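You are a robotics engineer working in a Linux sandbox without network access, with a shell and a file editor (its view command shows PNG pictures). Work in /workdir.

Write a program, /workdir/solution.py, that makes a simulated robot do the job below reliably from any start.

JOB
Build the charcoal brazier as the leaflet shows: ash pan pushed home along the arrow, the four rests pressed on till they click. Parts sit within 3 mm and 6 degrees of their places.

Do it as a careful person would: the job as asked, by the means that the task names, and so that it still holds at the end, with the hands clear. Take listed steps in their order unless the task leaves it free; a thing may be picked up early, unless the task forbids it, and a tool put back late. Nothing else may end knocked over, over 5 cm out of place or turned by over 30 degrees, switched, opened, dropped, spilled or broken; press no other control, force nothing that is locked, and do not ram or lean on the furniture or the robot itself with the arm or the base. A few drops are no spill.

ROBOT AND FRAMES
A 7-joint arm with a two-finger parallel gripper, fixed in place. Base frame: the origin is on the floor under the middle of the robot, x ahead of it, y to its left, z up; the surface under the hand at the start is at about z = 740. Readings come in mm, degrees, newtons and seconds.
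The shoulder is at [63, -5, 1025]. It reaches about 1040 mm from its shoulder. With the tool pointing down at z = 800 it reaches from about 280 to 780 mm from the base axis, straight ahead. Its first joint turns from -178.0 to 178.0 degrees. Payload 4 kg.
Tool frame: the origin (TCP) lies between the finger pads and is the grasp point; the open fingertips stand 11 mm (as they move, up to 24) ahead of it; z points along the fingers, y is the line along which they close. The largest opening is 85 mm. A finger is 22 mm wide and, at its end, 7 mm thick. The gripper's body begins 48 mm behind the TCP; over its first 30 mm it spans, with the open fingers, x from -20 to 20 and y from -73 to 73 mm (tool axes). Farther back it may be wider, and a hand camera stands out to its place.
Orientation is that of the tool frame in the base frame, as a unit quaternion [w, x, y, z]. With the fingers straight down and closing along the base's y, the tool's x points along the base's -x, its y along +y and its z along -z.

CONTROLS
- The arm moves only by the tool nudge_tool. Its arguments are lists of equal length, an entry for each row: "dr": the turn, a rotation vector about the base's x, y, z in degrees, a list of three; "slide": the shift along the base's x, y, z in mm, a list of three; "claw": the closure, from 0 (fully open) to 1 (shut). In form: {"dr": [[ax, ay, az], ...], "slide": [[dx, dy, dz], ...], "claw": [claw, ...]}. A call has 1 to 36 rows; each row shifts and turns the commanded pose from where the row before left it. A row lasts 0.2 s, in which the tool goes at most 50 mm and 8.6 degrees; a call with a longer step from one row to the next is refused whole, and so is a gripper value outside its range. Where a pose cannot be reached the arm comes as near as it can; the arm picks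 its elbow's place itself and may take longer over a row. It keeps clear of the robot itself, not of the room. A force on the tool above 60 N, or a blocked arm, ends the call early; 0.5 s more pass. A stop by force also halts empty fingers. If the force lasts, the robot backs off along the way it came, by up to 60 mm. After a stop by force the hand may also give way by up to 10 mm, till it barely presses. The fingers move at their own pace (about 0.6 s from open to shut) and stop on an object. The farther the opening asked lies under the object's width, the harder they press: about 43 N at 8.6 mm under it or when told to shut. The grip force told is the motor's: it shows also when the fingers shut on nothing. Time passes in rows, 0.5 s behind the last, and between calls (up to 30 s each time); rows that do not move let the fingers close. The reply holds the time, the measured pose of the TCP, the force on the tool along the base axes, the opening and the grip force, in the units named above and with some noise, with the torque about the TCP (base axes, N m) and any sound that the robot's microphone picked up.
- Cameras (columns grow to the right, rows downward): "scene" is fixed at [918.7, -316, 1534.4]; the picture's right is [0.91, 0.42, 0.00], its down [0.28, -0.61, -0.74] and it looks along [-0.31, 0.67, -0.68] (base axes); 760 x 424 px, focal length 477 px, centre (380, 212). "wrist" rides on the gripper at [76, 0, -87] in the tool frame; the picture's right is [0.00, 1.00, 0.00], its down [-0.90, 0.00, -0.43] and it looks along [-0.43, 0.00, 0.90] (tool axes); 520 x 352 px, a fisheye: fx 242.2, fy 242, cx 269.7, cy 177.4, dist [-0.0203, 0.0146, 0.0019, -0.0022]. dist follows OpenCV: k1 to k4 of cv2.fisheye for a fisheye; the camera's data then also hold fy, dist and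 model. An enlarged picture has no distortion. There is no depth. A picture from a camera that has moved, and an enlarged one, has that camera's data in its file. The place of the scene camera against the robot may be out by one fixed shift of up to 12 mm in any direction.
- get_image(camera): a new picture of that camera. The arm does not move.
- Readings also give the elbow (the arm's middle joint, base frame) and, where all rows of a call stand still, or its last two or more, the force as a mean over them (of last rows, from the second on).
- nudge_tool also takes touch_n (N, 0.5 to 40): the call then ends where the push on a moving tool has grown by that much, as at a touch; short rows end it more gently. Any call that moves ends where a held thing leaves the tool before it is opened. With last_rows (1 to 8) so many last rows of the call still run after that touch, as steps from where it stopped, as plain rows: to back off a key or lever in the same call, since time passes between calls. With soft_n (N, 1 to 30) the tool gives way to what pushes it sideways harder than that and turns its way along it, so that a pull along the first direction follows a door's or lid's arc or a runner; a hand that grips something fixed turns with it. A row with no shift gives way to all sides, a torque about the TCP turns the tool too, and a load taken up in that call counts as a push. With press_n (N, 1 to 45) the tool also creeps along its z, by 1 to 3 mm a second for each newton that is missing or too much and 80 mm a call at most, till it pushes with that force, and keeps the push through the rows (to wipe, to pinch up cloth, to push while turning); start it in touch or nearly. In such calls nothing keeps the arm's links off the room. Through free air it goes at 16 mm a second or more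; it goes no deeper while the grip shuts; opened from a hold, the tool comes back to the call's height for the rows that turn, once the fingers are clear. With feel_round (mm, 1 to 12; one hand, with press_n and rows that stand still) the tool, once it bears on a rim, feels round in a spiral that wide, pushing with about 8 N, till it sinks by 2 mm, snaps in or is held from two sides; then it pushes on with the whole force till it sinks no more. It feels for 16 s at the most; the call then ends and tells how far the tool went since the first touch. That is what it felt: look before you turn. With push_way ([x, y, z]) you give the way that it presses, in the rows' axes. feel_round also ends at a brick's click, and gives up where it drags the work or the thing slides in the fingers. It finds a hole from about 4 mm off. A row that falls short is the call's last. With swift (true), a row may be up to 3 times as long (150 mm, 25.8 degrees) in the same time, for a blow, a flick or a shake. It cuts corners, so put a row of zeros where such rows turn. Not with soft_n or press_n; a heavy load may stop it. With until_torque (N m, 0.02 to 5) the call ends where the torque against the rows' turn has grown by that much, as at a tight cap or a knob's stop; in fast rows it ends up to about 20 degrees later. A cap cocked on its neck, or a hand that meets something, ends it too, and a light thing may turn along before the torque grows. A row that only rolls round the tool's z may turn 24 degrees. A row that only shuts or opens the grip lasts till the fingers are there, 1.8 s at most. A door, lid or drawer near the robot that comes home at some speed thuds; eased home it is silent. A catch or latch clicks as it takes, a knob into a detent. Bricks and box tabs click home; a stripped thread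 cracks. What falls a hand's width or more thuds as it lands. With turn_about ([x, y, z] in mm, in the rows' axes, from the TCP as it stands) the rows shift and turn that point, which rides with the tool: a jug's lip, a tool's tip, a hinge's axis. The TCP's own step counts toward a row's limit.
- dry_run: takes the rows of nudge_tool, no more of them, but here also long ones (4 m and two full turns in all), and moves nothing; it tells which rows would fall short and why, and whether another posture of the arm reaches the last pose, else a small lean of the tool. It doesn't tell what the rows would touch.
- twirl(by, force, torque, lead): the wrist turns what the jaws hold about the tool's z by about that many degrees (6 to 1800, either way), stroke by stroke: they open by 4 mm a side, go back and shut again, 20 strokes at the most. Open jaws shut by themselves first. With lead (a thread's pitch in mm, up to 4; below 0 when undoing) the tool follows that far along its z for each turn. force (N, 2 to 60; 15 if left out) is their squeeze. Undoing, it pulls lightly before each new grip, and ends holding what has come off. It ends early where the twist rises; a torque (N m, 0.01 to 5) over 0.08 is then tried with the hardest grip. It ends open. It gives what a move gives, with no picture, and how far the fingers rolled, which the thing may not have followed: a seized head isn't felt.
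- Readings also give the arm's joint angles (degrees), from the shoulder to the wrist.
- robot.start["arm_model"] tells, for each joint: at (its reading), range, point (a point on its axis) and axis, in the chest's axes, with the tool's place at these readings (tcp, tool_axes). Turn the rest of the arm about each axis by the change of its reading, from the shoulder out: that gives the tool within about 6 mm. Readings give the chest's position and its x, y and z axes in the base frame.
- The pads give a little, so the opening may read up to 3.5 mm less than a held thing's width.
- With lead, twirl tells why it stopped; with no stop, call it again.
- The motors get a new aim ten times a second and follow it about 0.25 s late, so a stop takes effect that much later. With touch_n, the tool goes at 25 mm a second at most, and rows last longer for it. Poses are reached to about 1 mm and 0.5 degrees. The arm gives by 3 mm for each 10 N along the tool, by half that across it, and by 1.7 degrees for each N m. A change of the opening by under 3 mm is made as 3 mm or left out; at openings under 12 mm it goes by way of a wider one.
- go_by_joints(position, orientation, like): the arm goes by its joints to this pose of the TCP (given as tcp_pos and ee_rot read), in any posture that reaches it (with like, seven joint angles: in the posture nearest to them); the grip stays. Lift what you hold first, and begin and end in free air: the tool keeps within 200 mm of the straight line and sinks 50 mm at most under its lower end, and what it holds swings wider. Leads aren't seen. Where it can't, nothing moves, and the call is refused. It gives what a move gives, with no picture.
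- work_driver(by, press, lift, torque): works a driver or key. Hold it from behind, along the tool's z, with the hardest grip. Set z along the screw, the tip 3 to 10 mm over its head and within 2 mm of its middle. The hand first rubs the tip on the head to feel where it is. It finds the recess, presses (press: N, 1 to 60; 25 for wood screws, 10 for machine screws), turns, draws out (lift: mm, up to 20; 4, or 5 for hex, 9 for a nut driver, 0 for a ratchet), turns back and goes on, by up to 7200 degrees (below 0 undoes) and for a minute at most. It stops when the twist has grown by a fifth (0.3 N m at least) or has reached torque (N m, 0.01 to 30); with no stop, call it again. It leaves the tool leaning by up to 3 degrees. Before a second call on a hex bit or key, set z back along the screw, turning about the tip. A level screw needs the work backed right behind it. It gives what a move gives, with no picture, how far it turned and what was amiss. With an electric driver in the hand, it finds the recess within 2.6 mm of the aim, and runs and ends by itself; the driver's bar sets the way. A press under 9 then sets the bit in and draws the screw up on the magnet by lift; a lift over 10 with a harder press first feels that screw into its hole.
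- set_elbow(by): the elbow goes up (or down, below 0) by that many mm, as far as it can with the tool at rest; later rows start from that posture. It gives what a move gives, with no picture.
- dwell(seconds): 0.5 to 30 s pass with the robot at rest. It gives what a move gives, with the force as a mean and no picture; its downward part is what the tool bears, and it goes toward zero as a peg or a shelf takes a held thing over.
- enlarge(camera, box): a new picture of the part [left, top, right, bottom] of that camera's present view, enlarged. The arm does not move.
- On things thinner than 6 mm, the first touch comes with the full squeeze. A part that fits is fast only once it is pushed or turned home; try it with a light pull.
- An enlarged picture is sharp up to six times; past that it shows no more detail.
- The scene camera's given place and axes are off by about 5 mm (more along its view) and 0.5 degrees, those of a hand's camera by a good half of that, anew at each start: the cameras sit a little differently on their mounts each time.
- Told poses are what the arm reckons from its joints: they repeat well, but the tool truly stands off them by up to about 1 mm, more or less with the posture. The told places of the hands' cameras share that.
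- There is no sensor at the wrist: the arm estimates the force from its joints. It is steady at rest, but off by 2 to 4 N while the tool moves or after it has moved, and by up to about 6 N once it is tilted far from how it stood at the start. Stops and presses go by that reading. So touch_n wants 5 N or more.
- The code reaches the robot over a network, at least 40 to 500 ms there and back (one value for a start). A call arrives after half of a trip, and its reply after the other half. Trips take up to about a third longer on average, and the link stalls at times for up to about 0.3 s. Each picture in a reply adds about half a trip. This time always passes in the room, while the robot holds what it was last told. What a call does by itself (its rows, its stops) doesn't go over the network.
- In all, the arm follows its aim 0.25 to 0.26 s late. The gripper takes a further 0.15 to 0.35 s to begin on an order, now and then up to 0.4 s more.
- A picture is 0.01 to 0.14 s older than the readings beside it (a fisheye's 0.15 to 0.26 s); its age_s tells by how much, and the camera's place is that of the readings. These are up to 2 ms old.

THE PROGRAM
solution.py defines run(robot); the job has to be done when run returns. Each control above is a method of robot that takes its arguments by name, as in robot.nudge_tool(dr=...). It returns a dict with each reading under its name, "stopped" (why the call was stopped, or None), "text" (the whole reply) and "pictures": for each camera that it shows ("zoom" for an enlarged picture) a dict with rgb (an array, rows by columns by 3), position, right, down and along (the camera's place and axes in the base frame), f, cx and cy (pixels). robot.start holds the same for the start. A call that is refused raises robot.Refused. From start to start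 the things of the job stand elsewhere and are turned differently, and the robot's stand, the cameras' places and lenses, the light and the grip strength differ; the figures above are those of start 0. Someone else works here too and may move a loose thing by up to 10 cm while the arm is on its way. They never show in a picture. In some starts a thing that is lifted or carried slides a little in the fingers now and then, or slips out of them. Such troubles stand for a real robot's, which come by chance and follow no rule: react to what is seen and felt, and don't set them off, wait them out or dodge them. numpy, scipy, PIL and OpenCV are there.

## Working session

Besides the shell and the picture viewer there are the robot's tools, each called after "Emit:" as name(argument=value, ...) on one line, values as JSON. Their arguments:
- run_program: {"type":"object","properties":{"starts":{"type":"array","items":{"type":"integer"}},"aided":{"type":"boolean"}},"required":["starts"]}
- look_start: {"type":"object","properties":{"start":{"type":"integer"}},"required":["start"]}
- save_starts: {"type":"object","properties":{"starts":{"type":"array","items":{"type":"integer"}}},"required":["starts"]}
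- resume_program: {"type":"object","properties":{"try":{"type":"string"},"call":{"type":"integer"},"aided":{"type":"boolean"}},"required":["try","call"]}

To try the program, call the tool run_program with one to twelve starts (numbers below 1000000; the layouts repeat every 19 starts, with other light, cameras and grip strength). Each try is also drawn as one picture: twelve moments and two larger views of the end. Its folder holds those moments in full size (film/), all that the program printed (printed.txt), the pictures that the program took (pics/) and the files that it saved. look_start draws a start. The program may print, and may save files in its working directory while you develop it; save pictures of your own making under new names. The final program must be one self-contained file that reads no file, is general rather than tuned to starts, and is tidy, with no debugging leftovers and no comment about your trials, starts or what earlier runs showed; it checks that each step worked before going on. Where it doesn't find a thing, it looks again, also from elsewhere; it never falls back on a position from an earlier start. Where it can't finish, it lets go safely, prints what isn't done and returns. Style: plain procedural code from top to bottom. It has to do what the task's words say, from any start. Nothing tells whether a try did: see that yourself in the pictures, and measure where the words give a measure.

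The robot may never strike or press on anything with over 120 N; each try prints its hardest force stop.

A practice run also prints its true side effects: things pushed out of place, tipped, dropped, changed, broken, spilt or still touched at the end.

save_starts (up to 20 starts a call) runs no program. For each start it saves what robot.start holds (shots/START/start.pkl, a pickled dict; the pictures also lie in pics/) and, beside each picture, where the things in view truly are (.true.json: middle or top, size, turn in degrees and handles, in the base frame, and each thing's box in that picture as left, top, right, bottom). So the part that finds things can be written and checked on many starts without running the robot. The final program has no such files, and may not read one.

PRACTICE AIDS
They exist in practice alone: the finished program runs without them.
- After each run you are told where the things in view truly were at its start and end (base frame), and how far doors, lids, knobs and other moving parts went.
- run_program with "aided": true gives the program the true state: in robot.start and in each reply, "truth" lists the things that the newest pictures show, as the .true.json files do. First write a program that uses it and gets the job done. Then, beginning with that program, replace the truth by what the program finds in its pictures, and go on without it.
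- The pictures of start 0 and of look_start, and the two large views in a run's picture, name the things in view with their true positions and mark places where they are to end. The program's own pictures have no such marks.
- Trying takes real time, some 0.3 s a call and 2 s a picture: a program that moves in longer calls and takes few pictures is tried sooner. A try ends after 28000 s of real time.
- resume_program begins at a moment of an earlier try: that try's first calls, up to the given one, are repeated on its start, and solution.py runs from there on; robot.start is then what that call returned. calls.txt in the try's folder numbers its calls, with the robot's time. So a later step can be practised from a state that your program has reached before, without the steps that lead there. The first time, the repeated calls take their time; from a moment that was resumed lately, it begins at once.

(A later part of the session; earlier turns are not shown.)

```bash
cd /workdir; cat dev/p0_head.py dev/p1_geom.py dev/p2_parts.py
```

```text
"""Builds the charcoal brazier in the order of its leaflet.

The hand camera finds the parts by their edges and colours. Each part is looked at before it is
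gripped, measured again in the fingers, lowered into its place with a force guard, and checked there.
Lengths are in mm and angles in degrees. A part's origin lies under its middle; the frame's arrow
points along its +y.
"""
from functools import lru_cache
from itertools import product
from types import SimpleNamespace

import cv2
import numpy as np
from scipy.spatial import ConvexHull
from scipy.spatial.transform import Rotation

TABLE = 740.0
SHOULDER = np.array([60.0, 0.0, 1025.0])
WRIST = 309.5       # from the TCP back to the wrist joint
UPPER_ARM, FOREARM = 421.0, 314.0
REACH = 715.0       # from the shoulder to the wrist joint
ROW_TIME = 0.2
GRID = 3.0          # cell of the top views that are searched for parts
WHOLE_TABLE = (520, 170), (740, 980)    # middle and half size of the area that is searched

S = SimpleNamespace()   # what is known about the robot and the things on the table


class Thing(SimpleNamespace):
    """A thing on the table. No two are the same, even if they look it."""
    __eq__, __ne__, __hash__ = object.__eq__, object.__ne__, object.__hash__


class Trouble(Exception):
    """A step has not gone as planned."""


# ---------------------------------------------------------------- poses (4 x 4 matrices, mm and degrees)

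def unit(v):
    v = np.asarray(v, float)
    return v / (np.linalg.norm(v, axis=-1, keepdims=True) + 1e-12)


def pose(p=(0, 0, 0), turn=(0, 0, 0)):
    T = np.eye(4)
    T[:3, :3] = Rotation.from_rotvec(np.asarray(turn, float), degrees=True).as_matrix()
    T[:3, 3] = p
    return T


def flat(x, y, z, yaw=0.0):
    return pose((x, y, z), (0, 0, yaw))


def from_axes(p, x, y, z):
    T = np.eye(4)
    T[:3] = np.column_stack([x, y, z, p])
    return T


def inv(T):
    return np.linalg.inv(T)


def put(T, p):
    """Where points given in the axes of a pose, or of each of many poses, lie."""
    return np.asarray(p, float) @ np.swapaxes(T[..., :3, :3], -1, -2) + (T[:3, 3] if T.ndim == 2 else T[:, None, :3, 3])


def shifted(T, d):
    T = T.copy()
    T[:3, 3] += d
    return T


def raised(T, height):
    return shifted(T, (0, 0, height))


def turn_of(T):
    return Rotation.from_matrix(T[:3, :3]).as_rotvec(degrees=True)


def yaw_of(T):
    return np.degrees(np.arctan2(T[1, 0] - T[0, 1], T[0, 0] + T[1, 1]))


def tilt_of(T):
    return np.degrees(np.arccos(np.clip(T[2, 2], -1, 1)))


def apart(A, B):
    """Distance and angle between two poses."""
    D = inv(A) @ B
    return np.linalg.norm(D[:3, 3]), np.linalg.norm(turn_of(D))


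def wrap(a, period=360.0):
    return (a + period / 2) % period - period / 2


def heading(a):
    return np.array([np.cos(np.radians(a)), np.sin(np.radians(a)), 0.0])


def bearing(v):
    return np.degrees(np.arctan2(v[..., 1], v[..., 0]))


def ramp(v, zero, one):
    return np.clip((v - zero) / (one - zero), 0, 1)


# ---------------------------------------------------------------- shapes: edges to match, colours, convex solids

def box(xs, ys, zs):
    return np.array([(x, y, z) for x in xs for y in ys for z in zs], float)


def rect(xs, ys, z):
    return np.array([(xs[0], ys[0], z), (xs[1], ys[0], z), (xs[1], ys[1], z), (xs[0], ys[1], z)], float)


def square(half, z):
    return rect((-half, half), (-half, half), z)


def circle(centre, r, axis=2, n=16):
    a = np.arange(n) * 2 * np.pi / n
    return np.asarray(centre, float) + r * np.roll(np.c_[np.cos(a), np.sin(a), 0 * a], axis + 1, 1)


def along(a, b, step):
    """Points spread evenly between a and b."""
    a, b = np.asarray(a, float), np.asarray(b, float)
    n = max(1, int(np.linalg.norm(b - a) / step + 0.4))
    return a + (b - a) * (np.arange(n)[:, None] + 0.5) / n


def around(corners, step):
    return np.vstack([along(a, b, step) for a, b in zip(corners, np.roll(corners, -1, 0))])


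def shape():
    none = np.zeros((0, 3))
    return SimpleNamespace(points=none, ways=none, radii=np.zeros(0), paints=[], solids=[], hulls=[], skin=none)


def add_edge(m, points, ways, radius=0.0):
    m.points = np.vstack([m.points, points])
    m.ways = np.vstack([m.ways, np.broadcast_to(unit(ways), points.shape)])
    m.radii = np.r_[m.radii, np.broadcast_to(radius, len(points))]


def add_line(m, corners, step=4.0):
    for a, b in zip(corners, corners[1:]):
        add_edge(m, along(a, b, step), np.subtract(b, a))


def add_loop(m, corners, step=4.0):
    add_line(m, [*corners, corners[0]], step)


def add_ring(m, centre, r, axis=2, n=16):
    points = circle(centre, r, axis, n)
    add_edge(m, points, np.cross(np.eye(3)[axis], points - centre))


def add_skin(m, points):
    m.skin = np.vstack([m.skin, points])
    m.low, m.high = m.skin.min(0), m.skin.max(0)
    m.bounds, m.middle = box(*zip(m.low, m.high)), (m.low + m.high) / 2


def add_solid(m, *corners):
    """Adds the corners' hull as planes, and points along its edges as the shape's skin."""
    corners = np.vstack(corners).astype(float)
    hull = ConvexHull(corners)
    m.solids.append(np.unique(hull.equations.round(4), axis=0))
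    m.hulls.append(corners)
    skin = [corners]
    for face, (ends, others) in enumerate(zip(hull.simplices, hull.neighbors)):
        for k, other in enumerate(others):
            a, b = corners[np.delete(ends, k)]
            if other > face and np.linalg.norm(a - b) > 12 and hull.equations[face, :3] @ hull.equations[other, :3] < 0.99:
                skin.append(along(a, b, 10))
    add_skin(m, np.vstack(skin))


def add_rod(m, a, b, r, step=2.0):
    for side in (-r, r):
        add_edge(m, along(a, b, step), np.subtract(b, a), side)
    axis = int(np.argmax(abs(np.subtract(b, a))))
    add_solid(m, circle(a, r, axis, 8), circle(b, r, axis, 8))


def add_slab(m, xs, ys, zs, step=4.0):
    for z in zs:
        add_loop(m, rect(xs, ys, z), step)
    add_solid(m, box(xs, ys, zs))


def add_paint(m, what, weight, points):
    """Marks points that show a colour (or, for a number, an edge at that angle); a weight below 0 means they don't."""
    m.paints.append((what, weight, np.asarray(points, float)))


def add_shape(m, part, T):
    add_edge(m, put(T, part.points), part.ways @ T[:3, :3].T, part.radii)
    m.solids += [planes @ inv(T) for planes in part.solids]
    m.hulls += [put(T, corners) for corners in part.hulls]
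    add_skin(m, put(T, part.skin))


def cover(points, eye, solids):
    """How far along its way to the eye each point last comes out of a solid, from 0 (it meets none) to 1."""
    last = np.zeros(len(points))
    for planes in solids:
        a = points @ planes[:, :3].T + planes[:, 3] + 0.25
        b = planes[:, :3] @ eye + planes[:, 3] + 0.25
        t = a / np.where(abs(a - b) < 1e-9, 1e-9, a - b)
        enter = np.where(a > 0, t, 0).max(1)
        leave = np.where(b > 0, t, 1).min(1)
        last = np.maximum(last, leave * ((enter < leave) & ~((a > 0) & (b > 0)).any(1)))
    return last


def hidden(points, eye, m, T):
    """Which points have a shape at a pose between them and the eye."""
    return cover(put(inv(T), points), put(inv(T), eye), m.solids) > 0


def touching(a, poses, b, B, margin):
    """Whether shape a, at any of the poses, comes within about margin of shape b at pose B."""
    def inside(m, D, other):
        points = put(D, m.skin)
        points = points[((points > other.low - margin) & (points < other.high + margin)).all(1)]
        return len(points) and any(((points @ planes[:, :3].T + planes[:, 3]).max(1) < margin).any() for planes in other.solids)

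    poses = inv(B) @ np.asarray(poses)
    corners = put(poses, a.bounds)
    near = ((corners.min(1) < b.high + margin) & (corners.max(1) > b.low - margin)).all(1)
    return any(inside(a, D, b) or inside(b, inv(D), a) for D in poses[near])


# ---------------------------------------------------------------- the things of the job

QUARTERS = [flat(0, 0, 0, a) for a in (0, 90, 180, 270)]
LEANS = (0, 12, -12, 24, -24, 36, -36)
SLOTS = [flat(0, y, 8) for y in (-60, -20, 20, 60)]
ON_ITS_SIDE = pose((-11, 0, 13), (0, 90, 0))    # the pose of a rest in the axes of a toppled one
ON_ITS_FACE = pose((0, 45, 1), (90, 0, 0))      # the pose of a panel that lies flat, with its middle at the origin
UPSIDE_DOWN = pose((0, 0, 90), (0, 180, 0))     # a wall looks the same like this


def pin_shape():
    m = shape()
    add_rod(m, (0, 0, 110), (0, 0, 122), 3, 1.5)
    add_ring(m, (0, 0, 122.5), 3, 2, 12)
    add_ring(m, (0, 0, 126), 1.4, 2, 10)
    return m


def frame_shape():
    m = shape()
    add_slab(m, (-90, 90), (-90, 90), (12, 18), 5)
    add_loop(m, [(0, -23, 18), (21, -57, 18), (0, -46, 18), (-21, -57, 18)], 2.5)
    add_loop(m, rect((-51, 51), (50, 54), 30))
    for x in (-51.3, -45.3, 45.3, 51.3):
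        add_line(m, [(x, -45, 24), (x, 48, 24)])
    for R in QUARTERS:
        add_shape(m, pin_shape(), R @ flat(75, 75, 0))
        add_solid(m, put(R, box((69, 81), (69, 81), (0, 102))), put(R, box((72, 78), (72, 78), (108,))))
        add_solid(m, put(R, box((61, 69), (71, 79), (18, 108))))
        add_solid(m, put(R, box((71, 79), (61, 69), (18, 108))))
        for x, y in ((81, 69), (81, 81), (69, 81)):
            add_line(m, put(R, [(x, y, 25), (x, y, 100)]), 7)
    add_paint(m, "yellow", 0.5, [(0, -34, 18), (0, -40, 18), (-7, -43, 18), (7, -43, 18)])
    add_paint(m, "dark", 0.3, np.vstack([box((-28, 0, 28), (-10, 10, 30), (18,)), around(square(78, 18), 32)]))
    return m


def panel_shape(front=False):
    """A panel as it shows from above."""
    m, faces = shape(), (-0.9, 0.9)
    for y in faces:
        add_line(m, [(-68, y, 4), (-68, y, 86), (-64, y, 90), (64, y, 90), (68, y, 86), (68, y, 4)], 3)
    for x, z in ((-68, 86), (-64, 90), (64, 90), (68, 86), (-68, 4), (68, 4)):
        add_line(m, [(x, -0.6, z), (x, 0.6, z)], 0.3)
    add_solid(m, box((-68, 68), faces, (31 if front else 4, 86)), box((-64, 64), faces, (31 if front else 0, 90)))
    for x in (-1, 1) if front else ():
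        add_solid(m, box((47 * x, 68 * x), faces, (4, 31)), box((47 * x, 64 * x), faces, (0,)))
    return m


def face_shape(front):
    """A panel as it shows from the side."""
    m = shape()
    half = [(64, 0, 90), (68, 0, 86), (68, 0, 4), (64, 0, 0)] + [(47, 0, 0), (47, 0, 31)] * front
    add_loop(m, half + [(-x, y, z) for x, y, z in half[::-1]], 3)
    for x in range(-48, 49, 16) if front else (0,):
        add_ring(m, *(((x, 0, 62.5), 3.7, 1, 8) if front else ((x, 0, 45), 7, 1, 16)))
    add_paint(m, *(("red", 0.3) if front else ("pale", 0.1)), box((-56, -38, 38, 56), (0,), (42, 78)))
    add_skin(m, m.points)
    return m


def rack_shape(full):
    m = shape()
    add_slab(m, (-78, 78), (-74.3, 74.3), (0, 28))
    for slot in SLOTS:
        for x, y, z in box((-74, 74), (-1.85, 1.85), (20,)):
            add_line(m, put(slot, [(x - 4, y, z), (x + 4, y, z)]), 2)
        if full:
            add_shape(m, panel_shape(), slot @ pose(turn=(-1.3 * np.sign(slot[1, 3]), 0, 0)))
    add_paint(m, "wood", -0.3, box((-72, -40, 0, 40, 72), (-68, -40, 0, 40, 68), (28,)))
    add_paint(m, "dark", -0.3, box((-72, 72), (-68, -40, 0, 40, 68), (28,)))
    add_paint(m, "wood", 0.3, around(square(100, 0), 40))
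    add_paint(m, "red", 0.4, box((-50, -20, 20, 50), (-62, 62), (78,)))
    return m


def pan_shape():
    m = shape()
    for z in (0, 24):
        add_line(m, [(-44, -48, z), (-44, 76.5, z), (44, 76.5, z), (44, -48, z)])
    add_solid(m, box((-44, 44), (-48, 76.5), (0, 24)))
    add_slab(m, (-53, 53), (-51.7, -49), (0, 35))
    for x in (-53, 53):
        add_line(m, [(x, -51.7, 0), (x, -51.7, 35)])
    add_rod(m, (0, -62, 19), (0, -74, 19), 12)
    add_ring(m, (0, -76.5, 19), 11, 1)
    add_paint(m, "pale", 0.4, box((-25, 0, 25), (-28, 0, 28, 56), (12,)))
    add_paint(m, "wood", -0.15, box((-5, 5), (-63, -70), (27,)))
    add_paint(m, "pale", -0.3, around(rect((-62, 62), (-64, 94), 12), 40))
    add_paint(m, 90, 0.2, box((-12, 12), (-62, -67, -72), (19,)))
    return m


def bowl_shape():
    m = shape()
    for half, z in ((88, 52), (88, 49), (62, 52), (31, 3)):
        add_loop(m, square(half, z))
    for R in QUARTERS:
        add_ring(m, put(R, (75, 75, 52)), 4.3, 2, 12)
        add_solid(m, put(R, box((62, 88), (-88, 88), (49, 52))))
        add_solid(m, put(R, box((62, 65), (-62, 62), (49,))), put(R, box((39, 42), (-39, 39), (0,))))
    for R in QUARTERS[::2]:
        add_loop(m, put(R, rect((84, 88), (-22, 22), 70)), 2)
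        add_solid(m, put(R, box((84, 88), (-22, 22), (52, 70))))
        for x, y, z in put(R, rect((84, 88), (-22, 22), 52)):
            add_line(m, [(x, y, z), (x, y, 70)], 3)
    add_paint(m, "dark", 0.4, np.vstack([around(square(76, 52), 30), around(square(50, 28), 33)]))
    add_paint(m, "dark", -0.3, around(square(108, 52), 36))
    return m


def grate_shape():
    m = shape()
    add_slab(m, (-37.8, 37.8), (-37.8, 37.8), (0, 6), 2.5)
    for k in range(-3, 3):
        add_loop(m, rect((11.65 * k + 2.95, 11.65 * k + 8.7), (-32, 32), 6), 7)
    add_rod(m, (0, 0, 8), (0, 0, 32), 8, 3)
    add_ring(m, (0, 0, 32.5), 7.9, 2, 40)
    add_paint(m, "wood", -0.3, box((-30, -10, 10, 30), (-30, -10, 10, 30), (6,)))
    add_paint(m, "wood", 0.3, around(square(52, 0), 26))
    return m


def rest_shape():
    m = shape()
    for r, z, n in ((13, 0, 32), (12.9, 21.3, 40), (4.9, 21.3, 14), (5, 27.6, 16), (2.3, 30.7, 8)):
        add_ring(m, (0, 0, z), r, 2, n)
    add_rod(m, (0, 0, 0), (0, 0, 21.2), 12.9, 4)
    add_rod(m, (0, 0, 21.3), (0, 0, 27.5), 4.9, 3)
    add_paint(m, "yellow", 1.5, circle((0, 0, 22), 7, 2, 12))
    add_paint(m, "yellow", -1.5, circle((0, 0, 22), 18, 2, 16))
    add_paint(m, "wood", 0.3, circle((0, 0, 0), 32, 2, 16))
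    return m


def toppled_rest_shape():
    m = shape()
    add_shape(m, rest_shape(), ON_ITS_SIDE)
    add_ring(m, (4.6, 0, 13), 13, 0, 40)
    add_paint(m, "yellow", 1.5, circle((0, 0, 24), 7, 2, 12))
    add_paint(m, "yellow", -1.5, circle((0, 0, 18), 20, 2, 16))
    add_paint(m, "wood", 0.3, circle((0, 0, 0), 36, 2, 16))
    return m


def griddle_shape():
    m = shape()
    for r, z in ((99, 0), (99, 12), (97, 12)):
        add_ring(m, (0, 0, z), r, 2, 80)
    add_solid(m, circle((0, 0, 0), 99, 2, 32), circle((0, 0, 12), 99, 2, 32))
    for x in (-1, 1):
        add_rod(m, (97.3 * x, -17, 36.3), (97.3 * x, 17, 36.3), 3, 1.5)
        for y in (-22, 22):
            add_rod(m, (94.3 * x, y, 14), (96.7 * x, y, 31), 3)
    add_paint(m, "dark", 0.4, np.vstack([circle((0, 0, 6), r, 2, 12) for r in (20, 55, 85)]))
    add_paint(m, "dark", -0.3, circle((0, 0, 6), 116, 2, 20))
    add_paint(m, "pale", 0.2, box((-97.3, 97.3), (-15, -5, 5, 15), (36,)))
    return m


def leaflet_shape():
    m = shape()
    add_loop(m, [(-210, -96, 2), (210, -96, 2), (210, 38, 265), (-210, 38, 265)], 8)
    add_solid(m, box((-210, 210), (-96, 96), (0,)), box((-210, 210), (38,), (265,)))
    slope = [(0, -96 + 0.506 * z, z) for z in (12, 48, 96, 144)]
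    add_paint(m, "pale", 0.5, [np.add(p, (x, 0, 0)) for p in slope for x in (-202, -120, -40, 40, 120, 202)])
    add_paint(m, "pale", -0.3, [np.add(p, (x, 0, 0)) for p in slope[:3] for x in (-220, 220)])
    add_paint(m, "wood", 0.3, along((-210, -108, 0), (210, -108, 0), 40))
    return m


def edge_shape():
    m = shape()
    add_line(m, [(-450, 0, 0), (450, 0, 0)], 8)
    return m


@lru_cache(None)
def finger_shape(gap):
    """The fingers and their links in the tool's axes, for an opening in whole mm."""
    m = shape()
    g, tip = gap / 2, fingertip(gap)
    for s in (-1, 1):
        add_solid(m, box((-11, 11), (s * g, s * (g + 7)), (tip - 38, tip)))
        add_solid(m, box((-8, 8), (s * (g + 7), s * (g + 12)), (tip - 6,)),
                  box((-13.5, 13.5), (s * (g + 1), s * (g + 24)), (tip - 38, tip - 54)))
        add_solid(m, box((-19.5, 19.5), (s * g, s * (g + 18)), (tip - 46,)), box((-19.5, 19.5), (s * 6, s * 22), (-85,)))
        add_solid(m, box((-13.5, 13.5), (s * (g + 12), s * (g + 30)), (tip - 40, tip - 54)),
                  box((-13.5, 13.5), (s * 52, s * (68 + gap / 12)), (-62, -85)))
    add_solid(m, box((-20, 20), (-30, 30), (-55, -80)))
    return m


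@lru_cache(None)
def hand_shape(gap):
    """The fingers with the gripper's body, the camera and the wrist."""
    m = shape()
    add_shape(m, finger_shape(gap), np.eye(4))
    add_solid(m, box((-38, 38), (-42, 42), (-78, -150)))
    add_solid(m, box((64, 96), (-14, 14), (-80, -115)))
    add_solid(m, box((30, 75), (-48, 48), (-140, -180)))
    add_solid(m, circle((0, 0, -150), 48, 2, 8), circle((0, 0, -WRIST - 50), 48, 2, 8))
    return m


def fingertip(gap):
    """How far the fingertips stand ahead of the TCP."""
    return 24 - 13 * (min(gap, 85) / 85) ** 2.2


PIN, EDGE = pin_shape(), edge_shape()
SHAPES = {"frame": frame_shape(), "rack": rack_shape(False), "wall": panel_shape(), "front": panel_shape(True),
          "pan": pan_shape(), "bowl": bowl_shape(), "grate": grate_shape(), "rest": rest_shape(),
          "toppled rest": toppled_rest_shape(), "griddle": griddle_shape(), "leaflet": leaflet_shape()}
FACES = {"wall": face_shape(False), "front": face_shape(True)}
RESTS = ("rest", "toppled rest")
# The least turn after which a thing looks the same (0: any turn).
PERIOD = {"frame": 360, "rack": 180, "wall": 180, "front": 180, "pan": 360, "bowl": 180, "grate": 180,
          "rest": 0, "toppled rest": 360, "griddle": 180, "leaflet": 360}
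# What it takes to believe in a thing: the score of its search, and the share of its edges that show.
LEAST_SCORE = {"frame": 0.2, "rack": 0.4, "pan": 0.7, "bowl": 0.6, "grate": 0.7, "rest": 0.8, "toppled rest": 0.8,
               "griddle": 0.7, "leaflet": 0.7}
LEAST_SHARE = {"frame": 0.35, "rack": 0.25, "wall": 0.25, "front": 0.25, "pan": 0.35, "bowl": 0.35, "grate": 0.35,
               "rest": 0.45, "toppled rest": 0.45, "griddle": 0.35, "leaflet": 0.1}
# Poses that the search can't tell from the right one.
MIX_UPS = {"grate": [flat(x, 0, 0) for x in range(-12, 13, 4)],
           "toppled rest": [flat(0, 0, 0, a) for a in range(0, 360, 20)]}

# The leaflet's steps: each part with its place on the frame.
STEPS = [("wall", flat(0, 75, 18)), ("wall", flat(-75, 0, 18, 90)), ("wall", flat(75, 0, 18, 90)),
         ("front", flat(0, -75, 18)), ("pan", flat(0, -27, 18)), ("bowl", flat(0, 0, 60)), ("grate", flat(0, 0, 64)),
         *[("rest", R @ flat(75, 75, 112)) for R in QUARTERS], ("griddle", flat(0, 0, 134))]
# The pan is carried from the first of these places to the last, and pushed from there by its knob.
PAN_WAY = [flat(0, y, 21) for y in (-162, -120, -79)]


def tool_at(p, yaw, lean=0.0):
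    """Tool pose with the camera's side towards yaw and the fingers down, leaning towards that side."""
    return flat(*p, yaw) @ pose(turn=(0, -lean, 0)) @ np.diag([1.0, -1.0, -1.0, 1.0])


def pinches(p, floor, yaws, width, opening, copies=QUARTERS[:1], leans=LEANS, lifts=True, roll=0.0, cost=0.0):
    """Grips round the point p of a part, with the fingertips no lower than floor."""
    grips = []
    for R, yaw, lean in product(copies, yaws, leans):
        cos, sin, _ = heading(abs(lean))
        depth = (p[2] - floor - 11 * sin) / cos - fingertip(width)
        T = R @ pose(p, (0, roll, 0)) @ tool_at((0, 0, 0), yaw, lean) @ pose((0, 0, depth))
        grips.append(SimpleNamespace(pose=T, width=width, opening=opening, lean=abs(lean), lifts=lifts,
                                     cost=cost + (lean / 16) ** 2 + 0.4 * (lean < 0)))
    return grips


@lru_cache(None)
def scoops(kind):
    """Ways to get a finger under an edge of a lying panel and raise that edge till the panel lies between the pads.

    Each has the grip that comes of it, and the poses of the tool and of the panel, in the axes of the lying panel.
    """
    found, opening = [], 32
    for edge, x, slope, depth, yaw in product(range(4), (0, 16, -16, 32, -32, 55, -55), range(25, 46, 5), (18, 13, 9), (0, 180)):
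        wide, deep = (45, 68) if edge % 2 else (68, 45)
        if abs(x) > wide - 12 or ((kind, edge) == ("front", 2) and abs(x) < 50):
            continue
        hinge, rim = inv(flat(0, -deep, 0) @ inv(QUARTERS[edge]) @ ON_ITS_FACE), (x, -2 * deep, 0)
        tipped = [pose(turn=(-a, 0, 0)) for a in np.linspace(0, slope, 9)]
        under = pose(turn=(90 - slope, 0, 0)) @ tool_at((0, opening / 2, fingertip(opening) - depth), yaw)
        lifts = [shifted(under, put(T, rim)) for T in tipped]
        entry = shifted(lifts[0], (0, -3, 0))
        path = [raised(entry @ flat(0, 0, -35), 40), entry @ flat(0, 0, -35), entry, *lifts]
        found.append(SimpleNamespace(pose=hinge @ pose(rim, (90, 0, 0)) @ tool_at((0, 1, fingertip(2) - depth), yaw),
                                     width=2, opening=opening, path=hinge @ path, tipped=hinge @ tipped[1:] @ inv(hinge),
                                     cost=slope / 3 + abs(x) / 30 + 2 * (edge % 2) - depth / 2))
    return found


ANY_WAY = range(0, 360, 30)
ROLLS = [pose((0, 0, 13), (a, 0, 0)) for a in (-22, -12, 12, 22)]    # about the axis of a toppled rest
# A panel is taken by the middle of its top edge; further along it, or less deeply, only where it has to be.
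PANEL_GRIPS = pinches((0, 0, 75), 60, (0, 180), 2, 22) + [
    grip for x, floor, cost in ((0, 64, 4), (25, 64, 4), (-25, 64, 4), (0, 80, 8), (40, 78, 9), (-40, 78, 9))
    for grip in pinches((x, 0, 78), floor, (0, 180), 2, 20, leans=(0, 24, -24, 45, -45) if floor < 70 else (0,), cost=cost)]
GRIPS = {"frame": pinches((75, 71, 97), 85, (0, 180), 20, 44, QUARTERS, lifts=False)
                  + pinches((71, 75, 97), 85, (90, 270), 20, 44, QUARTERS, lifts=False),
         "wall": PANEL_GRIPS,
         "front": PANEL_GRIPS,
         "pan": [grip for x in (42.7, -42.7)
                 for grip in pinches((x, -22, 16), 6.5, (90, 270), 3, 22, leans=(0, 8, -8, 16, -16, 26, -26))],
         "bowl": pinches((86, 0, 62), 54, (90, 270), 4, 24, QUARTERS[::2])
                 + pinches((86, 0, 62), 54, (0, 180), 44, 62, QUARTERS[::2], (*LEANS, 46, -46), False),
         "grate": pinches((0, 0, 20), 9, ANY_WAY, 16, 38),
         "rest": pinches((0, 0, 13), 3.5, ANY_WAY, 26, 44) + pinches((0, 0, 15), 8, range(5, 360, 10), 26, 36, cost=2),
         "toppled rest": pinches((0, 0, 13), 3, (0, 180), 26, 44) + pinches((3, 0, 13), 3, (180,), 26, 44, leans=(50,))
                         + pinches((0, 0, 0), -4, (0, 180), 26, 36, ROLLS, cost=2)
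                         + pinches((4.5, 0, 13), 3, (90, 270), 31, 47, cost=2),
         "griddle": pinches((96.7, 0, 20), 5.5, (90, 270), 6, 24, QUARTERS[::2], roll=2)
                    + pinches((95.4, 0, 27), 15, (0, 180), 50, 68, QUARTERS[::2], (*LEANS, 46, -46), False)}
# Poses of the shut fingers with their tips on the origin.
PRESSES = np.array([tool_at((0, 0, 0), yaw, lean) @ pose((0, 0, -24)) for lean in (0, 20, 36) for yaw in ANY_WAY])
# Poses of the shut fingers against the pan's knob.
PUSHES = [tool_at((0, -76.5, 17), 90 * side, lean * side) @ pose((-11 * side, 0, -24))
          for lean in (12, 24, 3) for side in (1, -1)]
```

```bash
cd /workdir; cat dev/p3_vision.py dev/p4_motion.py
```

```text
# ---------------------------------------------------------------- pictures

def mount_of(shot, tool):
    """The camera's pose in the tool's axes, as it is told."""
    u, _, v = np.linalg.svd(np.column_stack([shot["right"], shot["down"], shot["along"]]))
    return inv(tool) @ from_axes(shot["position"], *(u @ v).T)


def fisheye(points, tool):
    """Where points lie in the hand camera's own picture."""
    q = put(inv(tool @ S.mount), points)
    r = np.hypot(q[:, 0], q[:, 1]) + 1e-9
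    a = np.minimum(np.arctan2(r, q[:, 2]), 1.5)
    a = a * np.polyval([*S.lens["dist"][::-1], 1], a * a)
    return q[:, :2] * (a / r)[:, None] * (S.lens["f"], S.lens["fy"]) + (S.lens["cx"], S.lens["cy"])


def picture(points):
    """An enlarged picture of the hand camera that takes in the points as far as it can."""
    note(S.robot.dwell(seconds=0.5))
    uv = fisheye(points, S.tool)
    first = np.array([60, 0])
    last = np.array(S.lens["rgb"].shape[1::-1]) - first
    low = np.clip(np.minimum(uv.min(0) - 8, uv.mean(0) - 100), first, last - 200)
    high = np.clip(uv.max(0) + 8, low + 200, last)
    return view_of(S.robot.enlarge(camera="wrist", box=[int(v) for v in (*low, *high)])["pictures"]["zoom"])


def view_of(shot):
    rgb = shot["rgb"].astype(np.float32)
    view = SimpleNamespace(tool=S.tool, f=shot["f"], centre=np.array([shot["cx"], shot["cy"]]),
                           size=np.array(rgb.shape[1::-1]), hand=finger_shape(round(S.gap)),
                           tone=cv2.GaussianBlur(16 * np.sqrt(rgb + 4), (0, 0), 0.6), colours=colours(rgb))
    covered = np.zeros(rgb.shape[:2], np.uint8)
    for corners in view.hand.hulls:
        uv, depth = project(view, put(S.tool, corners))
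        cv2.fillConvexPoly(covered, cv2.convexHull(uv[depth > 1].astype(np.int32)), 1)
    view.free = 1 - cv2.dilate(covered, np.ones((9, 9))).astype(np.float32)
    return view


def colours(rgb):
    """How well each pixel fits each colour, from -1 to 1. Brightness is judged against the table's wood."""
    r, g, b = np.moveaxis(cv2.GaussianBlur(rgb, (0, 0), 0.7), 2, 0)
    warmth, hue = (r - b) / (r + 20), (g - b) / np.maximum(r - b, 10)
    wooden = ramp(warmth, 0.28, 0.4) * ramp(hue, 0.15, 0.3)
    table = wooden > 0.9
    light = (r + g) / (np.median((r + g)[table]) if table.sum() > 2000 else 380)
    fits = {"wood": wooden * ramp(light, 0.5, 0.75), "dark": ramp(light, 0.7, 0.5),
            "pale": ramp(warmth, 0.25, 0.12) * ramp(light, 0.55, 0.75),
            "red": ramp(warmth, 0.3, 0.42) * ramp(hue, 0.36, 0.22),
            "yellow": 0.5 + ramp(warmth, 0.15, 0.35) * (ramp(hue, 0.25, 0.85) - 0.5)}
    return {name: (2 * share - 1).astype(np.float32) for name, share in fits.items()}


def camera(view):
    return view.tool @ S.mount


def project(view, points):
    q = put(inv(camera(view)), points)
    return q[..., :2] / np.maximum(q[..., 2:], 1) * view.f + view.centre, q[..., 2]


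def sample(image, uv):
    uv = uv.astype(np.float32)
    return cv2.remap(image, uv[..., 0], uv[..., 1], cv2.INTER_LINEAR)


# ---------------------------------------------------------------- finding a thing on the table

def top_view(views, centre, half):
    """A part of the table as seen from straight above.

    Its layer(z, what) maps, at the height z, a colour or the strength of edges that run at some angle.
    """
    low, high = np.subtract(centre, half), np.add(centre, half)
    x, y = np.meshgrid(np.arange(low[0], high[0], GRID), np.arange(low[1], high[1], GRID))

    @lru_cache(12)
    def level(z):
        points = np.dstack([x, y, 0 * x + TABLE + z])
        sums, total = 0, 1e-6
        for view in views:
            uv, depth = project(view, points)
            eye = camera(view)[:3, 3]
            seen = cv2.erode(sample(view.free, uv) * (depth > 1), np.ones((3, 3))) > 0.99
            weight = (seen * ((eye[2] - TABLE) ** 2 / ((points - eye) ** 2).sum(2)) ** 3).astype(np.float32)
            tone = sample(cv2.GaussianBlur(view.tone, (0, 0), 0.3 * GRID * view.f / (eye[2] - TABLE)), uv)
            gx, gy = cv2.Sobel(tone, -1, 1, 0, ksize=1), cv2.Sobel(tone, -1, 0, 1, ksize=1)
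            xx, yy, xy = (cv2.GaussianBlur((a * b).sum(2), (0, 0), 0.6) for a, b in ((gx, gx), (gy, gy), (gx, gy)))
            layers = [(yy - xx) / (xx + yy + 900), -2 * xy / (xx + yy + 900)]
            sums = sums + weight * np.array(layers + [sample(image, uv) for image in view.colours.values()])
            total = total + weight
        return dict(zip(["cos", "sin", *views[0].colours], sums / (total + 0.003)))

    @lru_cache(48)
    def layer(z, what):
        if isinstance(what, str):
            return level(z)[what]
        cos, sin = heading(2 * what)[:2].astype(np.float32)
        return level(z)["cos"] * cos + level(z)["sin"] * sin

    return SimpleNamespace(layer=layer, low=low, size=x.shape)


def search(kind, m, top):
    """The poses on the table at which a shape matches a top view, the best first, each with its score."""
    level = (abs(m.ways[:, 2]) < 0.1) & (m.radii == 0) & ~hidden(m.points, (0, 0, 500), m, np.eye(4))
    keep = np.flatnonzero(level)[::max(1, level.sum() // 110)]
    marks = [(p, bearing(way), 1 / len(keep)) for p, way in zip(m.points[keep], m.ways[keep])]
    marks += [(p, colour, weight / len(points)) for colour, weight, points in m.paints for p in points]
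    radius = max(np.hypot(*p[:2]) for p, _, _ in marks)
    pad = int(radius / GRID) + 2
    rows, columns = top.size
    best = np.full((rows - 2 * pad, columns - 2 * pad), -9, np.float32)
    yaws = np.zeros_like(best)
    for yaw in np.linspace(0, PERIOD[kind], int(np.radians(PERIOD[kind]) * radius / 9) + 1, endpoint=False):
        score = np.zeros_like(best)
        cells = pad + np.rint(put(flat(0, 0, 0, yaw), [p for p, _, _ in marks]) / GRID).astype(int)
        for (p, what, weight), (u, v, _) in zip(marks, cells):
            image = top.layer(6 * round(p[2] / 6), what if isinstance(what, str) else 15 * round((what + yaw) / 15) % 180)
            cv2.scaleAdd(image[v:v + len(best), u:u + best.shape[1]], weight, score, score)
        yaws[score > best] = yaw
        best = np.maximum(best, score)
    peaks = np.argwhere(best == cv2.dilate(best, np.ones((9, 9))))
    peaks = sorted(peaks, key=lambda cell: -best[tuple(cell)])[:30]
    return [(float(best[v, u]), flat(*(top.low + GRID * (pad + np.array([u, v]))), TABLE, yaws[v, u])) for v, u in peaks]


# ---------------------------------------------------------------- fitting a shape's edges to pictures

def edge_profiles(m, T, view, blinds, width):
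    """For each visible edge point: its place, how its picture shifts as it moves, and the edges across it."""
    eye = camera(view)[:3, 3]
    ways = m.ways @ T[:3, :3].T
    points = put(T, m.points)
    points += m.radii[:, None] * unit(np.cross(ways, points - eye))
    uv, depth = project(view, points)
    keep = (depth > 15) & (uv > 4).all(1) & (uv < view.size - 5).all(1)
    keep &= np.linalg.norm(np.cross(ways, unit(points - eye)), axis=1) > 0.15
    for other, B in [(m, T), (view.hand, view.tool), *blinds]:
        keep[keep] = ~hidden(points[keep], eye, other, B)
    points, ways, uv = points[keep], ways[keep], uv[keep]
    offsets = np.arange(-width - 1, width + 1.1, 0.5)
    if not keep.any():
        return points, points, np.zeros((0, len(offsets) - 4))
    tangent = unit(project(view, points + 0.1 * ways)[0] - uv)
    normal = tangent[:, ::-1] * (-1, 1)
    pull = np.column_stack([((project(view, points + 0.1 * d)[0] - uv) * normal).sum(1) * 10 for d in np.eye(3)])
    across = uv[:, None] + offsets[:, None] * normal[:, None]
    tone = sum(cv2.remap(view.tone, *np.moveaxis(across + k * tangent[:, None], 2, 0).astype(np.float32),
                         cv2.INTER_LINEAR, borderMode=cv2.BORDER_REPLICATE) for k in (-1.5, 0, 1.5)) / 3
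    return points, pull, np.linalg.norm(tone[:, 3:-1] - tone[:, 1:-3], axis=2)


def levers(points, pull, A):
    """How far edge points shift in their picture for shifts along, and turns about, the axes of A."""
    return np.hstack([pull @ A[:3, :3], np.radians(np.cross(points - A[:3, 3], pull) @ A[:3, :3])])


def best_overlay(J, profiles, spread):
    """The change of pose that lays most edge points on edges, by a narrowing random search."""
    random = np.random.default_rng(0)
    strength = (profiles / (profiles + 15)).astype(np.float32)
    strength -= cv2.blur(strength, (15, 1))
    count, middle = len(J), (profiles.shape[1] - 1) / 2
    mean, cover = np.zeros(len(spread)), np.diag(spread ** 2)
    for blur in (3, 2.5, 2, 1.5, 1, 1, 0.7):
        tries = random.multivariate_normal(mean, cover, 1200)
        cells = np.clip(np.rint(2 * tries @ J.T + middle), 0, 2 * middle).astype(int)
        score = cv2.GaussianBlur(strength, (13, 1), blur)[np.arange(count), cells].mean(1)
        elite = tries[np.argsort(-score + 0.002 * ((tries / spread) ** 2).sum(1))[:30]]
        mean, cover = elite[:8].mean(0), 1.5 * np.cov(elite.T) + np.diag((0.01 * spread) ** 2)
    return mean


def nearest_edges(profiles):
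    """Offset of the sharpest edge near the middle of each profile, and how much it counts."""
    offsets = (np.arange(profiles.shape[1]) - (profiles.shape[1] - 1) / 2) / 2
    a, b, c = profiles[:, :-2], profiles[:, 1:-1], profiles[:, 2:]
    peak = (b > a) & (b >= c) & (b > 3.5)
    k = np.argmax(peak * np.minimum(b, 30) * np.exp(-0.25 * offsets[1:-1] ** 2), axis=1)
    a, b, c, peak = (v[np.arange(len(k)), k] for v in (a, b, c, peak))
    return offsets[k + 1] + peak * 0.25 * (a - c) / np.minimum(a - 2 * b + c, -1e-6), peak * np.minimum(b / 15, 1)


def fit(m, T, views, spread, axes=None, blinds=(), trim=None):
    """The pose near T at which a shape's edges lie on those of the pictures, and the share of them that do.

    spread tells how far the pose may be off along and about the axes of a pose (its own, if none is given).
    With a spread for trim, the camera's place on the hand is corrected too.
    """
    axes = T if axes is None else axes
    spread = np.maximum(np.r_[spread, np.zeros(6) if trim is None else trim], 1e-3)
    total = np.zeros(12)
    scale = max(view.f / np.linalg.norm(camera(view)[:3, 3] - put(T, m.points.mean(0))) for view in views)
    for width in (int(np.clip(2.5 * scale * spread[:3].max(), 20, 60)), 3, 3, 3):
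        seen = [edge_profiles(m, T, view, blinds, width) for view in views]
        J = np.vstack([np.hstack([levers(points, pull, axes), -levers(points, pull, camera(view))])
                       for view, (points, pull, _) in zip(views, seen)])
        profiles = np.vstack([profile for _, _, profile in seen])
        if len(J) < 8:
            return T, 0.0
        if width > 3:
            step = best_overlay(J[::1 + len(J) // 500], profiles[::1 + len(J) // 500], spread)
        else:
            offsets, weights = nearest_edges(profiles)
            step = np.zeros(12)
            for _ in range(5):
                trust = weights / (1 + (offsets - J @ step) ** 2 / 1.5) ** 2 * min(1, 150 / len(J))
                step = np.linalg.solve(J.T @ (J * trust[:, None]) + np.diag(spread ** -2),
                                       J.T @ (trust * offsets) - total / spread ** 2)
        total += step
        T = axes @ pose(step[:3], step[3:6]) @ inv(axes) @ T
        if trim is not None:
            S.mount = S.mount @ pose(step[6:9], step[9:])
    return T, float(np.mean(weights * (abs(offsets - J @ step) < 1.0)))


# ---------------------------------------------------------------- finding a thing that may lie anyhow

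def strange_edges(view, known):
    """Maps of a view: the distance to the nearest edge of each direction that no known thing explains,
    and the height below which the known things hide what there is."""
    eye = camera(view)[:3, 3]
    slopes = np.array([cv2.Sobel(view.tone, -1, *order) for order in ((1, 0), (0, 1))])
    gx, gy = np.take_along_axis(slopes, (slopes ** 2).sum(0).argmax(2)[None, ..., None], 3)[..., 0]
    edges = (cv2.Canny(gx.astype(np.int16), gy.astype(np.int16), 25, 55, L2gradient=True) > 0) & (view.free > 0)
    pixels = box(*(np.arange(0, n, 3) for n in view.size[::-1]), (0,))[:, 1::-1]
    rays = np.c_[(pixels - view.centre) / view.f, np.ones(len(pixels))] @ camera(view)[:3, :3].T
    ground = eye + rays * (TABLE - eye[2]) / np.minimum(rays[:, 2:], -0.1)
    covers = [cover(put(inv(B), ground), put(inv(B), eye), m.solids) for m, B in known]
    covered = np.max([np.sign(c) if m is SHAPES["leaflet"] else c for c, (m, _) in zip(covers, known)], 0)
    floor = (TABLE + covered * (eye[2] - TABLE)).reshape(len(np.unique(pixels[:, 1])), -1)
    floor = cv2.resize(cv2.erode(floor, np.ones((2, 2))), None, fx=3, fy=3)[:view.size[1], :view.size[0]]
    floor[view.free == 0] = floor[[0, -1]] = floor[:, [0, -1]] = np.inf
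    explained = np.zeros((8, *edges.shape), np.uint8)
    for m, B in known:
        u, v, slant, length, z = outline(view, m.points, m.ways, m.radii, B[None])
        for k in np.flatnonzero(z[0] > floor[v[0], u[0]] - 6):
            cv2.circle(explained[slant[0, k]], (u[0, k], v[0, k]), 3, 1, -1)
    slant = np.degrees(np.arctan2(gx, -gy))
    lines = [edges & (abs(wrap(slant - 22.5 * k, 180)) < 20) & ~explained[[k - 1, k, k - 7]].any(0) for k in range(8)]
    return np.array([cv2.distanceTransform(1 - line.astype(np.uint8), cv2.DIST_L2, 3) for line in lines]), floor


def outline(view, points, ways, radii, poses):
    """For edge points at many poses: their pixel, direction (one of eight), foreshortening and height."""
    local = (inv(camera(view)) @ poses).astype(np.float32)
    q = local[:, :3, :3] @ points.T.astype(np.float32) + local[:, :3, 3:]
    w = local[:, :3, :3] @ ways.T.astype(np.float32)
    depth = np.maximum(q[:, 2], 20)
    x, y = q[:, 0] / depth, q[:, 1] / depth
    dx, dy = w[:, 0] - x * w[:, 2], w[:, 1] - y * w[:, 2]
    length = np.hypot(dx, dy) + 1e-6
    aside = radii.astype(np.float32) / depth / length
    u, v = (np.clip(c * view.f + middle + 0.5, 0, size - 1).astype(int)
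            for c, middle, size in zip((x - dy * aside, y + dx * aside), view.centre, view.size))
    slant = np.rint(np.arctan2(dy, dx) * (8 / np.pi)).astype(int) % 8
    return u, v, slant, length, poses[:, 2, :3] @ points.T + poses[:, 2, 3:]


def likeness(m, poses, views, maps, blur, count):
    """How well a shape fits the strange edges and the colours of some views, at each of many poses."""
    keep = np.flatnonzero(~hidden(m.points, (0, 0, 500), m, np.eye(4)))
    keep = keep[::max(1, len(keep) // count)]
    score = np.zeros(len(poses))
    for view, (distance, floor) in zip(views, maps):
        u, v, slant, length, z = outline(view, m.points[keep], m.ways[keep], m.radii[keep], poses)
        near = np.maximum(0, 1 - distance[slant, v, u] / blur)
        score += ((near - 0.25) * np.minimum(length, 1) * (z > floor[v, u] - 6)).mean(1)
        for colour, weight, points in m.paints:
            if isinstance(colour, str) and weight > 0:
                u, v, _, _, z = outline(view, points, points, np.zeros(len(points)), poses)
                score += min(weight, 0.4) / 2 * (view.colours[colour][v, u] * (z > floor[v, u] - 6)).mean(1)
    return score / len(views)


def locate(m, attitudes, p, radius, views, known, guesses):
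    """The pose that best fits a shape which has fallen near p, in about one of the attitudes or at a guess.

    Many random poses are tried, and the best of them are varied in ever smaller steps.
    """
    random = np.random.default_rng(0)
    maps = [strange_edges(view, known) for view in views]
    middle, size = m.middle, np.linalg.norm(m.high - m.low)

    def scattered(poses, shift, turn):
        new, centres = poses.copy(), poses[:, :3, :3] @ middle + poses[:, :3, 3]
        turns = Rotation.from_rotvec(random.normal(size=(len(poses), 3)) * turn, degrees=True).as_matrix()
        new[:, :3, :3] = turns @ poses[:, :3, :3]
        new[:, :3, 3] = centres + random.normal(size=(len(poses), 3)) * shift - new[:, :3, :3] @ middle
        new[:, 2, 3] += np.maximum(0, TABLE - 1 - (new[:, 2, :3] @ m.bounds.T).min(1) - new[:, 2, 3] - size / 20)
        return new

    def scores(poses, blur, count):
        return np.concatenate([likeness(m, poses[k:k + 4000], views, maps, blur, count) for k in range(0, len(poses), 4000)])

    count = int(60000 + 3000 * radius)
    poses = np.array([shifted(flat(0, 0, 0, yaw) @ A @ pose(-middle), (*p[:2], 0)) for A in attitudes for yaw in range(0, 360, 4)])
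    poses = scattered(poses[random.integers(len(poses), size=count)], (radius, radius, 0), random.uniform(0, 35, (count, 1)))
    poses[:, 2, 3] = TABLE - (poses[:, 2, :3] @ m.skin[::len(m.skin) // 30 + 1].T).min(1) + 125 * random.random(count) ** 2.5
    poses = np.array([*guesses, *poses[np.argsort(-scores(poses, 5 + size / 14, 40))[:500]]])
    for step, blur, keep in zip(np.geomspace(9, 0.8, 12), np.geomspace(5 + size / 14, 2.5, 12), np.geomspace(400, 12, 12)):
        brood = scattered(np.repeat(poses, 40, 0), step * np.array([0.7, 0.7, 1.2]), step * 150 / size)
        brood[::40] = poses
        score = scores(brood, blur, 70).reshape(-1, 40)
        poses = brood[40 * np.arange(len(poses)) + score.argmax(1)][np.argsort(-score.max(1))[:int(keep)]]
    poses = np.array([fit(m, T, views, (2, 2, 2, *[250 / size] * 3), blinds=known)[0] for T in [*poses, *guesses]])
    return poses[scores(poses, 2.5, 400).argmax()]


# ---------------------------------------------------------------- what the arm can reach, and what is in its way

def polar(T):
    """Azimuth and radius round the arm's base, height, the hand's twist against the azimuth, and its lean."""
    out = T[:3, 3] - SHOULDER
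    upright = T @ np.diag([1.0, -1.0, -1.0, 1.0])
    yaw = yaw_of(upright)
    lean = turn_of(flat(0, 0, 0, -yaw) @ upright)
    return np.array([bearing(out), np.hypot(*out[:2]), T[2, 3], wrap(yaw - bearing(out)), *lean[:2]])


def unpolar(v):
    p = SHOULDER + v[1] * heading(v[0])
    return flat(p[0], p[1], v[2], v[0] + v[3]) @ pose(turn=(v[4], v[5], 0)) @ np.diag([1.0, -1.0, -1.0, 1.0])


def wrist_of(T):
    return T[..., :3, 3] - WRIST * T[..., :3, 2] - SHOULDER


def stretch(T):
    """How far the wrist is from the shoulder at tool poses; infinite where the arm can't take a pose.

    Poses at which the upper arm would lean back count as such: the shoulder flips over there.
    """
    x, y, z = np.moveaxis(wrist_of(T), -1, 0)
    out, span = np.hypot(x, y), np.sqrt(x * x + y * y + z * z)
    upper, fore = (np.arctan2(z, out) + side * np.arccos(np.clip((span ** 2 + a * a - b * b) / (2 * span * a), -1, 1))
                   for side, a, b in ((1, UPPER_ARM, FOREARM), (-1, FOREARM, UPPER_ARM)))
    straight = (x * T[..., 0, 2] + y * T[..., 1, 2]) / out * np.cos(fore) + T[..., 2, 2] * np.sin(fore)
    off_base = np.linalg.norm(T[..., :2, 3] - SHOULDER[:2], axis=-1)
    return np.where((258 < span) & (span < REACH) & (upper < 1.52) & (off_base > 225) & (straight > -0.4), span, np.inf)


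def strain(tools):
    """How awkward rows of tool poses are; infinite if one is out of reach or twists the wrist too far."""
    tools = np.asarray(tools)
    twist = abs(wrap(bearing(tools[..., :3, 1]) + 90 - bearing(wrist_of(tools)))).max(-1)
    return np.maximum(0, stretch(tools).max(-1) - 680) / 20 + np.where(twist < 155, (twist / 130) ** 4, np.inf)


def others(*left_out):
    return [t for t in S.things if t is not S.held and t not in left_out]


def in_the_way(m, poses, things, margin):
    """The things that a shape comes too near at any of the poses."""
    return [t for t in things if touching(m, poses, SHAPES[t.kind], t.pose, margin)]


def grounded(m, poses):
    """At which of the poses a shape goes into the table, or into the plate that the arm stands on."""
    points = put(poses, m.skin)
    over_table, over_plate = put(inv(S.edge), points)[..., 1] > -3, (abs(points[..., :2]) < (200, 250)).all(2)
    return ((points[..., 2] < TABLE) & (over_table | over_plate)).any(1)


def burden():
    """The hand and what it holds, as shapes with their poses in the tool's axes."""
    return [(hand_shape(round(S.gap)), np.eye(4))] + ([(SHAPES[S.held.kind], S.grip)] if S.held else [])


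def headroom():
    """The height at which things are carried over all else but the leaflet."""
    return max([put(t.pose, SHAPES[t.kind].bounds)[:, 2].max() for t in others() if t.kind != "leaflet"] + [TABLE + 126]) + 20


def overhead(T):
    lowest = min(put(T @ G, m.skin)[:, 2].min() for m, G in burden())
    return raised(T, max(0, headroom() - lowest))


def tucked(T):
    """The nearest pose, further in or out, that is within reach and clear of the leaflet."""
    outward = heading(bearing(T[:3, 3] - SHOULDER))
    tall = [t for t in S.things if t.kind == "leaflet"]
    for d in sorted(range(-400, 250, 8), key=abs):
        U = shifted(T, d * outward)
        if stretch(U) < np.inf and not any(in_the_way(m, [U @ G], tall, 12) for m, G in burden()):
            return U
    return T


# ---------------------------------------------------------------- moving the arm

def note(reply):
    """Takes in the readings of a reply. Tells why its call was stopped, if it was."""
    w, x, y, z = reply["ee_rot"]
    S.reply = reply
    S.tool = pose(reply["tcp_pos"], Rotation.from_quat([x, y, z, w]).as_rotvec(degrees=True))
    S.gap = reply["finger_gap"]
    S.clicked = S.clicked or "snap" in str(reply.get("heard"))
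    if S.held and S.gap < 1:
        thing, S.held = S.held, None
        thing.lost = S.tool @ S.grip
        raise Trouble(f"the {thing.kind} has left the fingers")
    if S.held and S.gap < S.width - 1.5:    # the fingers are closing further, maybe on nothing
        S.width = S.gap
        note(S.robot.dwell(seconds=0.5))
    return reply.get("stopped")


def between(A, B, t):
    T = pose(turn=t * turn_of(B @ inv(A))) @ A
    T[:3, 3] = A[:3, 3] + t * (B[:3, 3] - A[:3, 3])
    return T


def follow(path, speed=200.0, **options):
    """Moves the tool through the poses of path, easing in and out. Tells why it was stopped, if it was."""
    path = [S.tool] + list(path)
    steps = [apart(A, B) for A, B in zip(path, path[1:])]
    clock = np.r_[0, np.cumsum([max(d / speed, a / 40, 1e-6) for d, a in steps])] / ROW_TIME
    calls = int(np.ceil(clock[-1] / 29))
    span = clock[-1] / calls
    easing = [0.3, 0.65] if speed > 60 and span > 2 else []
    pace = np.array(easing + [1.0] * int(np.ceil(span - 2 * sum(easing))) + easing[::-1])
    for call in range(calls):
        last, slide, dr = S.tool, [], []
        for t in span * (call + np.cumsum(pace) / pace.sum()):
            k = min(np.searchsorted(clock, t) - 1, len(steps) - 1)
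            T = between(path[k], path[k + 1], (t - clock[k]) / (clock[k + 1] - clock[k]))
            d, w = T[:3, 3] - last[:3, 3], turn_of(T @ inv(last))
            share = 1 / max(1, np.linalg.norm(d) / 49, np.linalg.norm(w) / 8.4)
            slide.append((d * share).tolist())
            dr.append((w * share).tolist())
            last = between(last, T, share)
        stopped = note(S.robot.nudge_tool(dr=dr, slide=slide, claw=[S.claw] * len(dr), **options))
        if stopped:
            break
    return stopped


def move(path, speed=200.0):
    stopped = follow(path, speed)
    if stopped and "left the tool" in stopped and not S.held:   # the arm has felt the last thing it touched go
        stopped = follow(path[np.argmin([apart(S.tool, T)[0] for T in path]):], speed)
    if stopped:
        raise Trouble(f"a move was stopped: {stopped}")


def way_left(T):
    """The shift that brings the held part, or else the TCP, to where it is at a pose of the tool.

    It is given in whole mm, since the arm goes by those.
    """
    point = S.grip[:3, 3] if S.held else np.zeros(3)
    return np.rint(put(T, point) - put(S.tool, point))


def aim(T):
    """Takes out what is left of the way to a pose."""
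    if apart(S.tool, T)[1] > 0.7:
        move([T], 60)
    if way_left(T).any():
        move([shifted(S.tool, way_left(T))], 60)
    if np.linalg.norm(way_left(T)) > 3 or apart(S.tool, T)[1] > 2:
        raise Trouble("a pose was not reached")


def rise():
    """Goes straight up till the hand and what it holds are above the things on the table."""
    height = overhead(S.tool)[2, 3] - S.tool[2, 3]
    if height > 3:
        move([tucked(raised(S.tool, h)) for h in np.linspace(0, height, int(height / 25) + 2)[1:]], 150)


def travel(goal):
    """Takes the hand up, round the arm's base and down to a pose."""
    rise()
    top = overhead(goal)
    a, b = polar(S.tool), polar(top)
    bend, roll = S.reply["joint angles"][5:]
    a[3] = roll + wrap(a[3] - roll) if bend > 0 else a[3]
    count = int(abs((b - a) / (5, 40, 40, 10, 10, 10)).max()) + 2
    move([tucked(overhead(unpolar(a + (b - a) * t))) for t in np.linspace(0, 1, count)[1:]], 230)
    height = top[2, 3] - goal[2, 3]
    if height > 3 or apart(S.tool, goal)[0] > 6:
        move([tucked(raised(goal, h)) for h in np.linspace(height, 0, int(height / 25) + 2)[1:-1]] + [goal], 120)


def hop(goal):
    """Goes straight to a pose if it is near and the way is free, else over the things."""
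    way = [between(S.tool, goal, t) for t in np.linspace(0, 1, 12)[1:]]
    swept = [(m, [T @ G for T in way]) for m, G in burden()]
    lowest = min(put(T, m.skin)[:, 2].min() for m, poses in swept for T in poses)
    if (apart(S.tool, goal)[0] < 200 and strain(way) < np.inf and lowest > TABLE + 10
            and not any(in_the_way(m, poses, others(), 10) for m, poses in swept)):
        move(way, 100)
    else:
        travel(goal)


def straighten():
    """Brings the arm back into line when its elbow has swung aside or its wrist has flipped over."""
    az, joints = bearing(wrist_of(S.tool)), S.reply["joint angles"]
    if abs(joints[0] - az) > 35 or joints[5] < 0:
        twist = np.clip(polar(S.tool)[3], -140, 140)
        T = tool_at(SHOULDER + 440 * heading(az) + (0, 0, 40), az + twist)
        travel(T)
        x, y, z, w = Rotation.from_matrix(T[:3, :3]).as_quat()
        note(S.robot.go_by_joints(position=T[:3, 3].tolist(), orientation=[w, x, y, z], like=[az, 12, 0, 88, 0, 80, twist]))


def feel(goal, force=13.0, speed=25.0):
    """Shifts straight to a pose unless something is met, and tells how far short of it the tool has ended."""
    way = way_left(goal)
    end = shifted(S.tool, way)
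    follow([end], speed, touch_n=force)
    return float((end[:3, 3] - S.tool[:3, 3]) @ unit(way))


def press(force, **options):
    still = [[0, 0, 0]] * 10
    note(S.robot.nudge_tool(dr=still, slide=still, claw=[S.claw] * 10, press_n=force, push_way=[0, 0, -1], **options))


def jaws(gap):
    S.claw = float(np.clip(1 - gap / 85, 0, 1))
    note(S.robot.nudge_tool(dr=[[0, 0, 0]], slide=[[0, 0, 0]], claw=[S.claw]))
```

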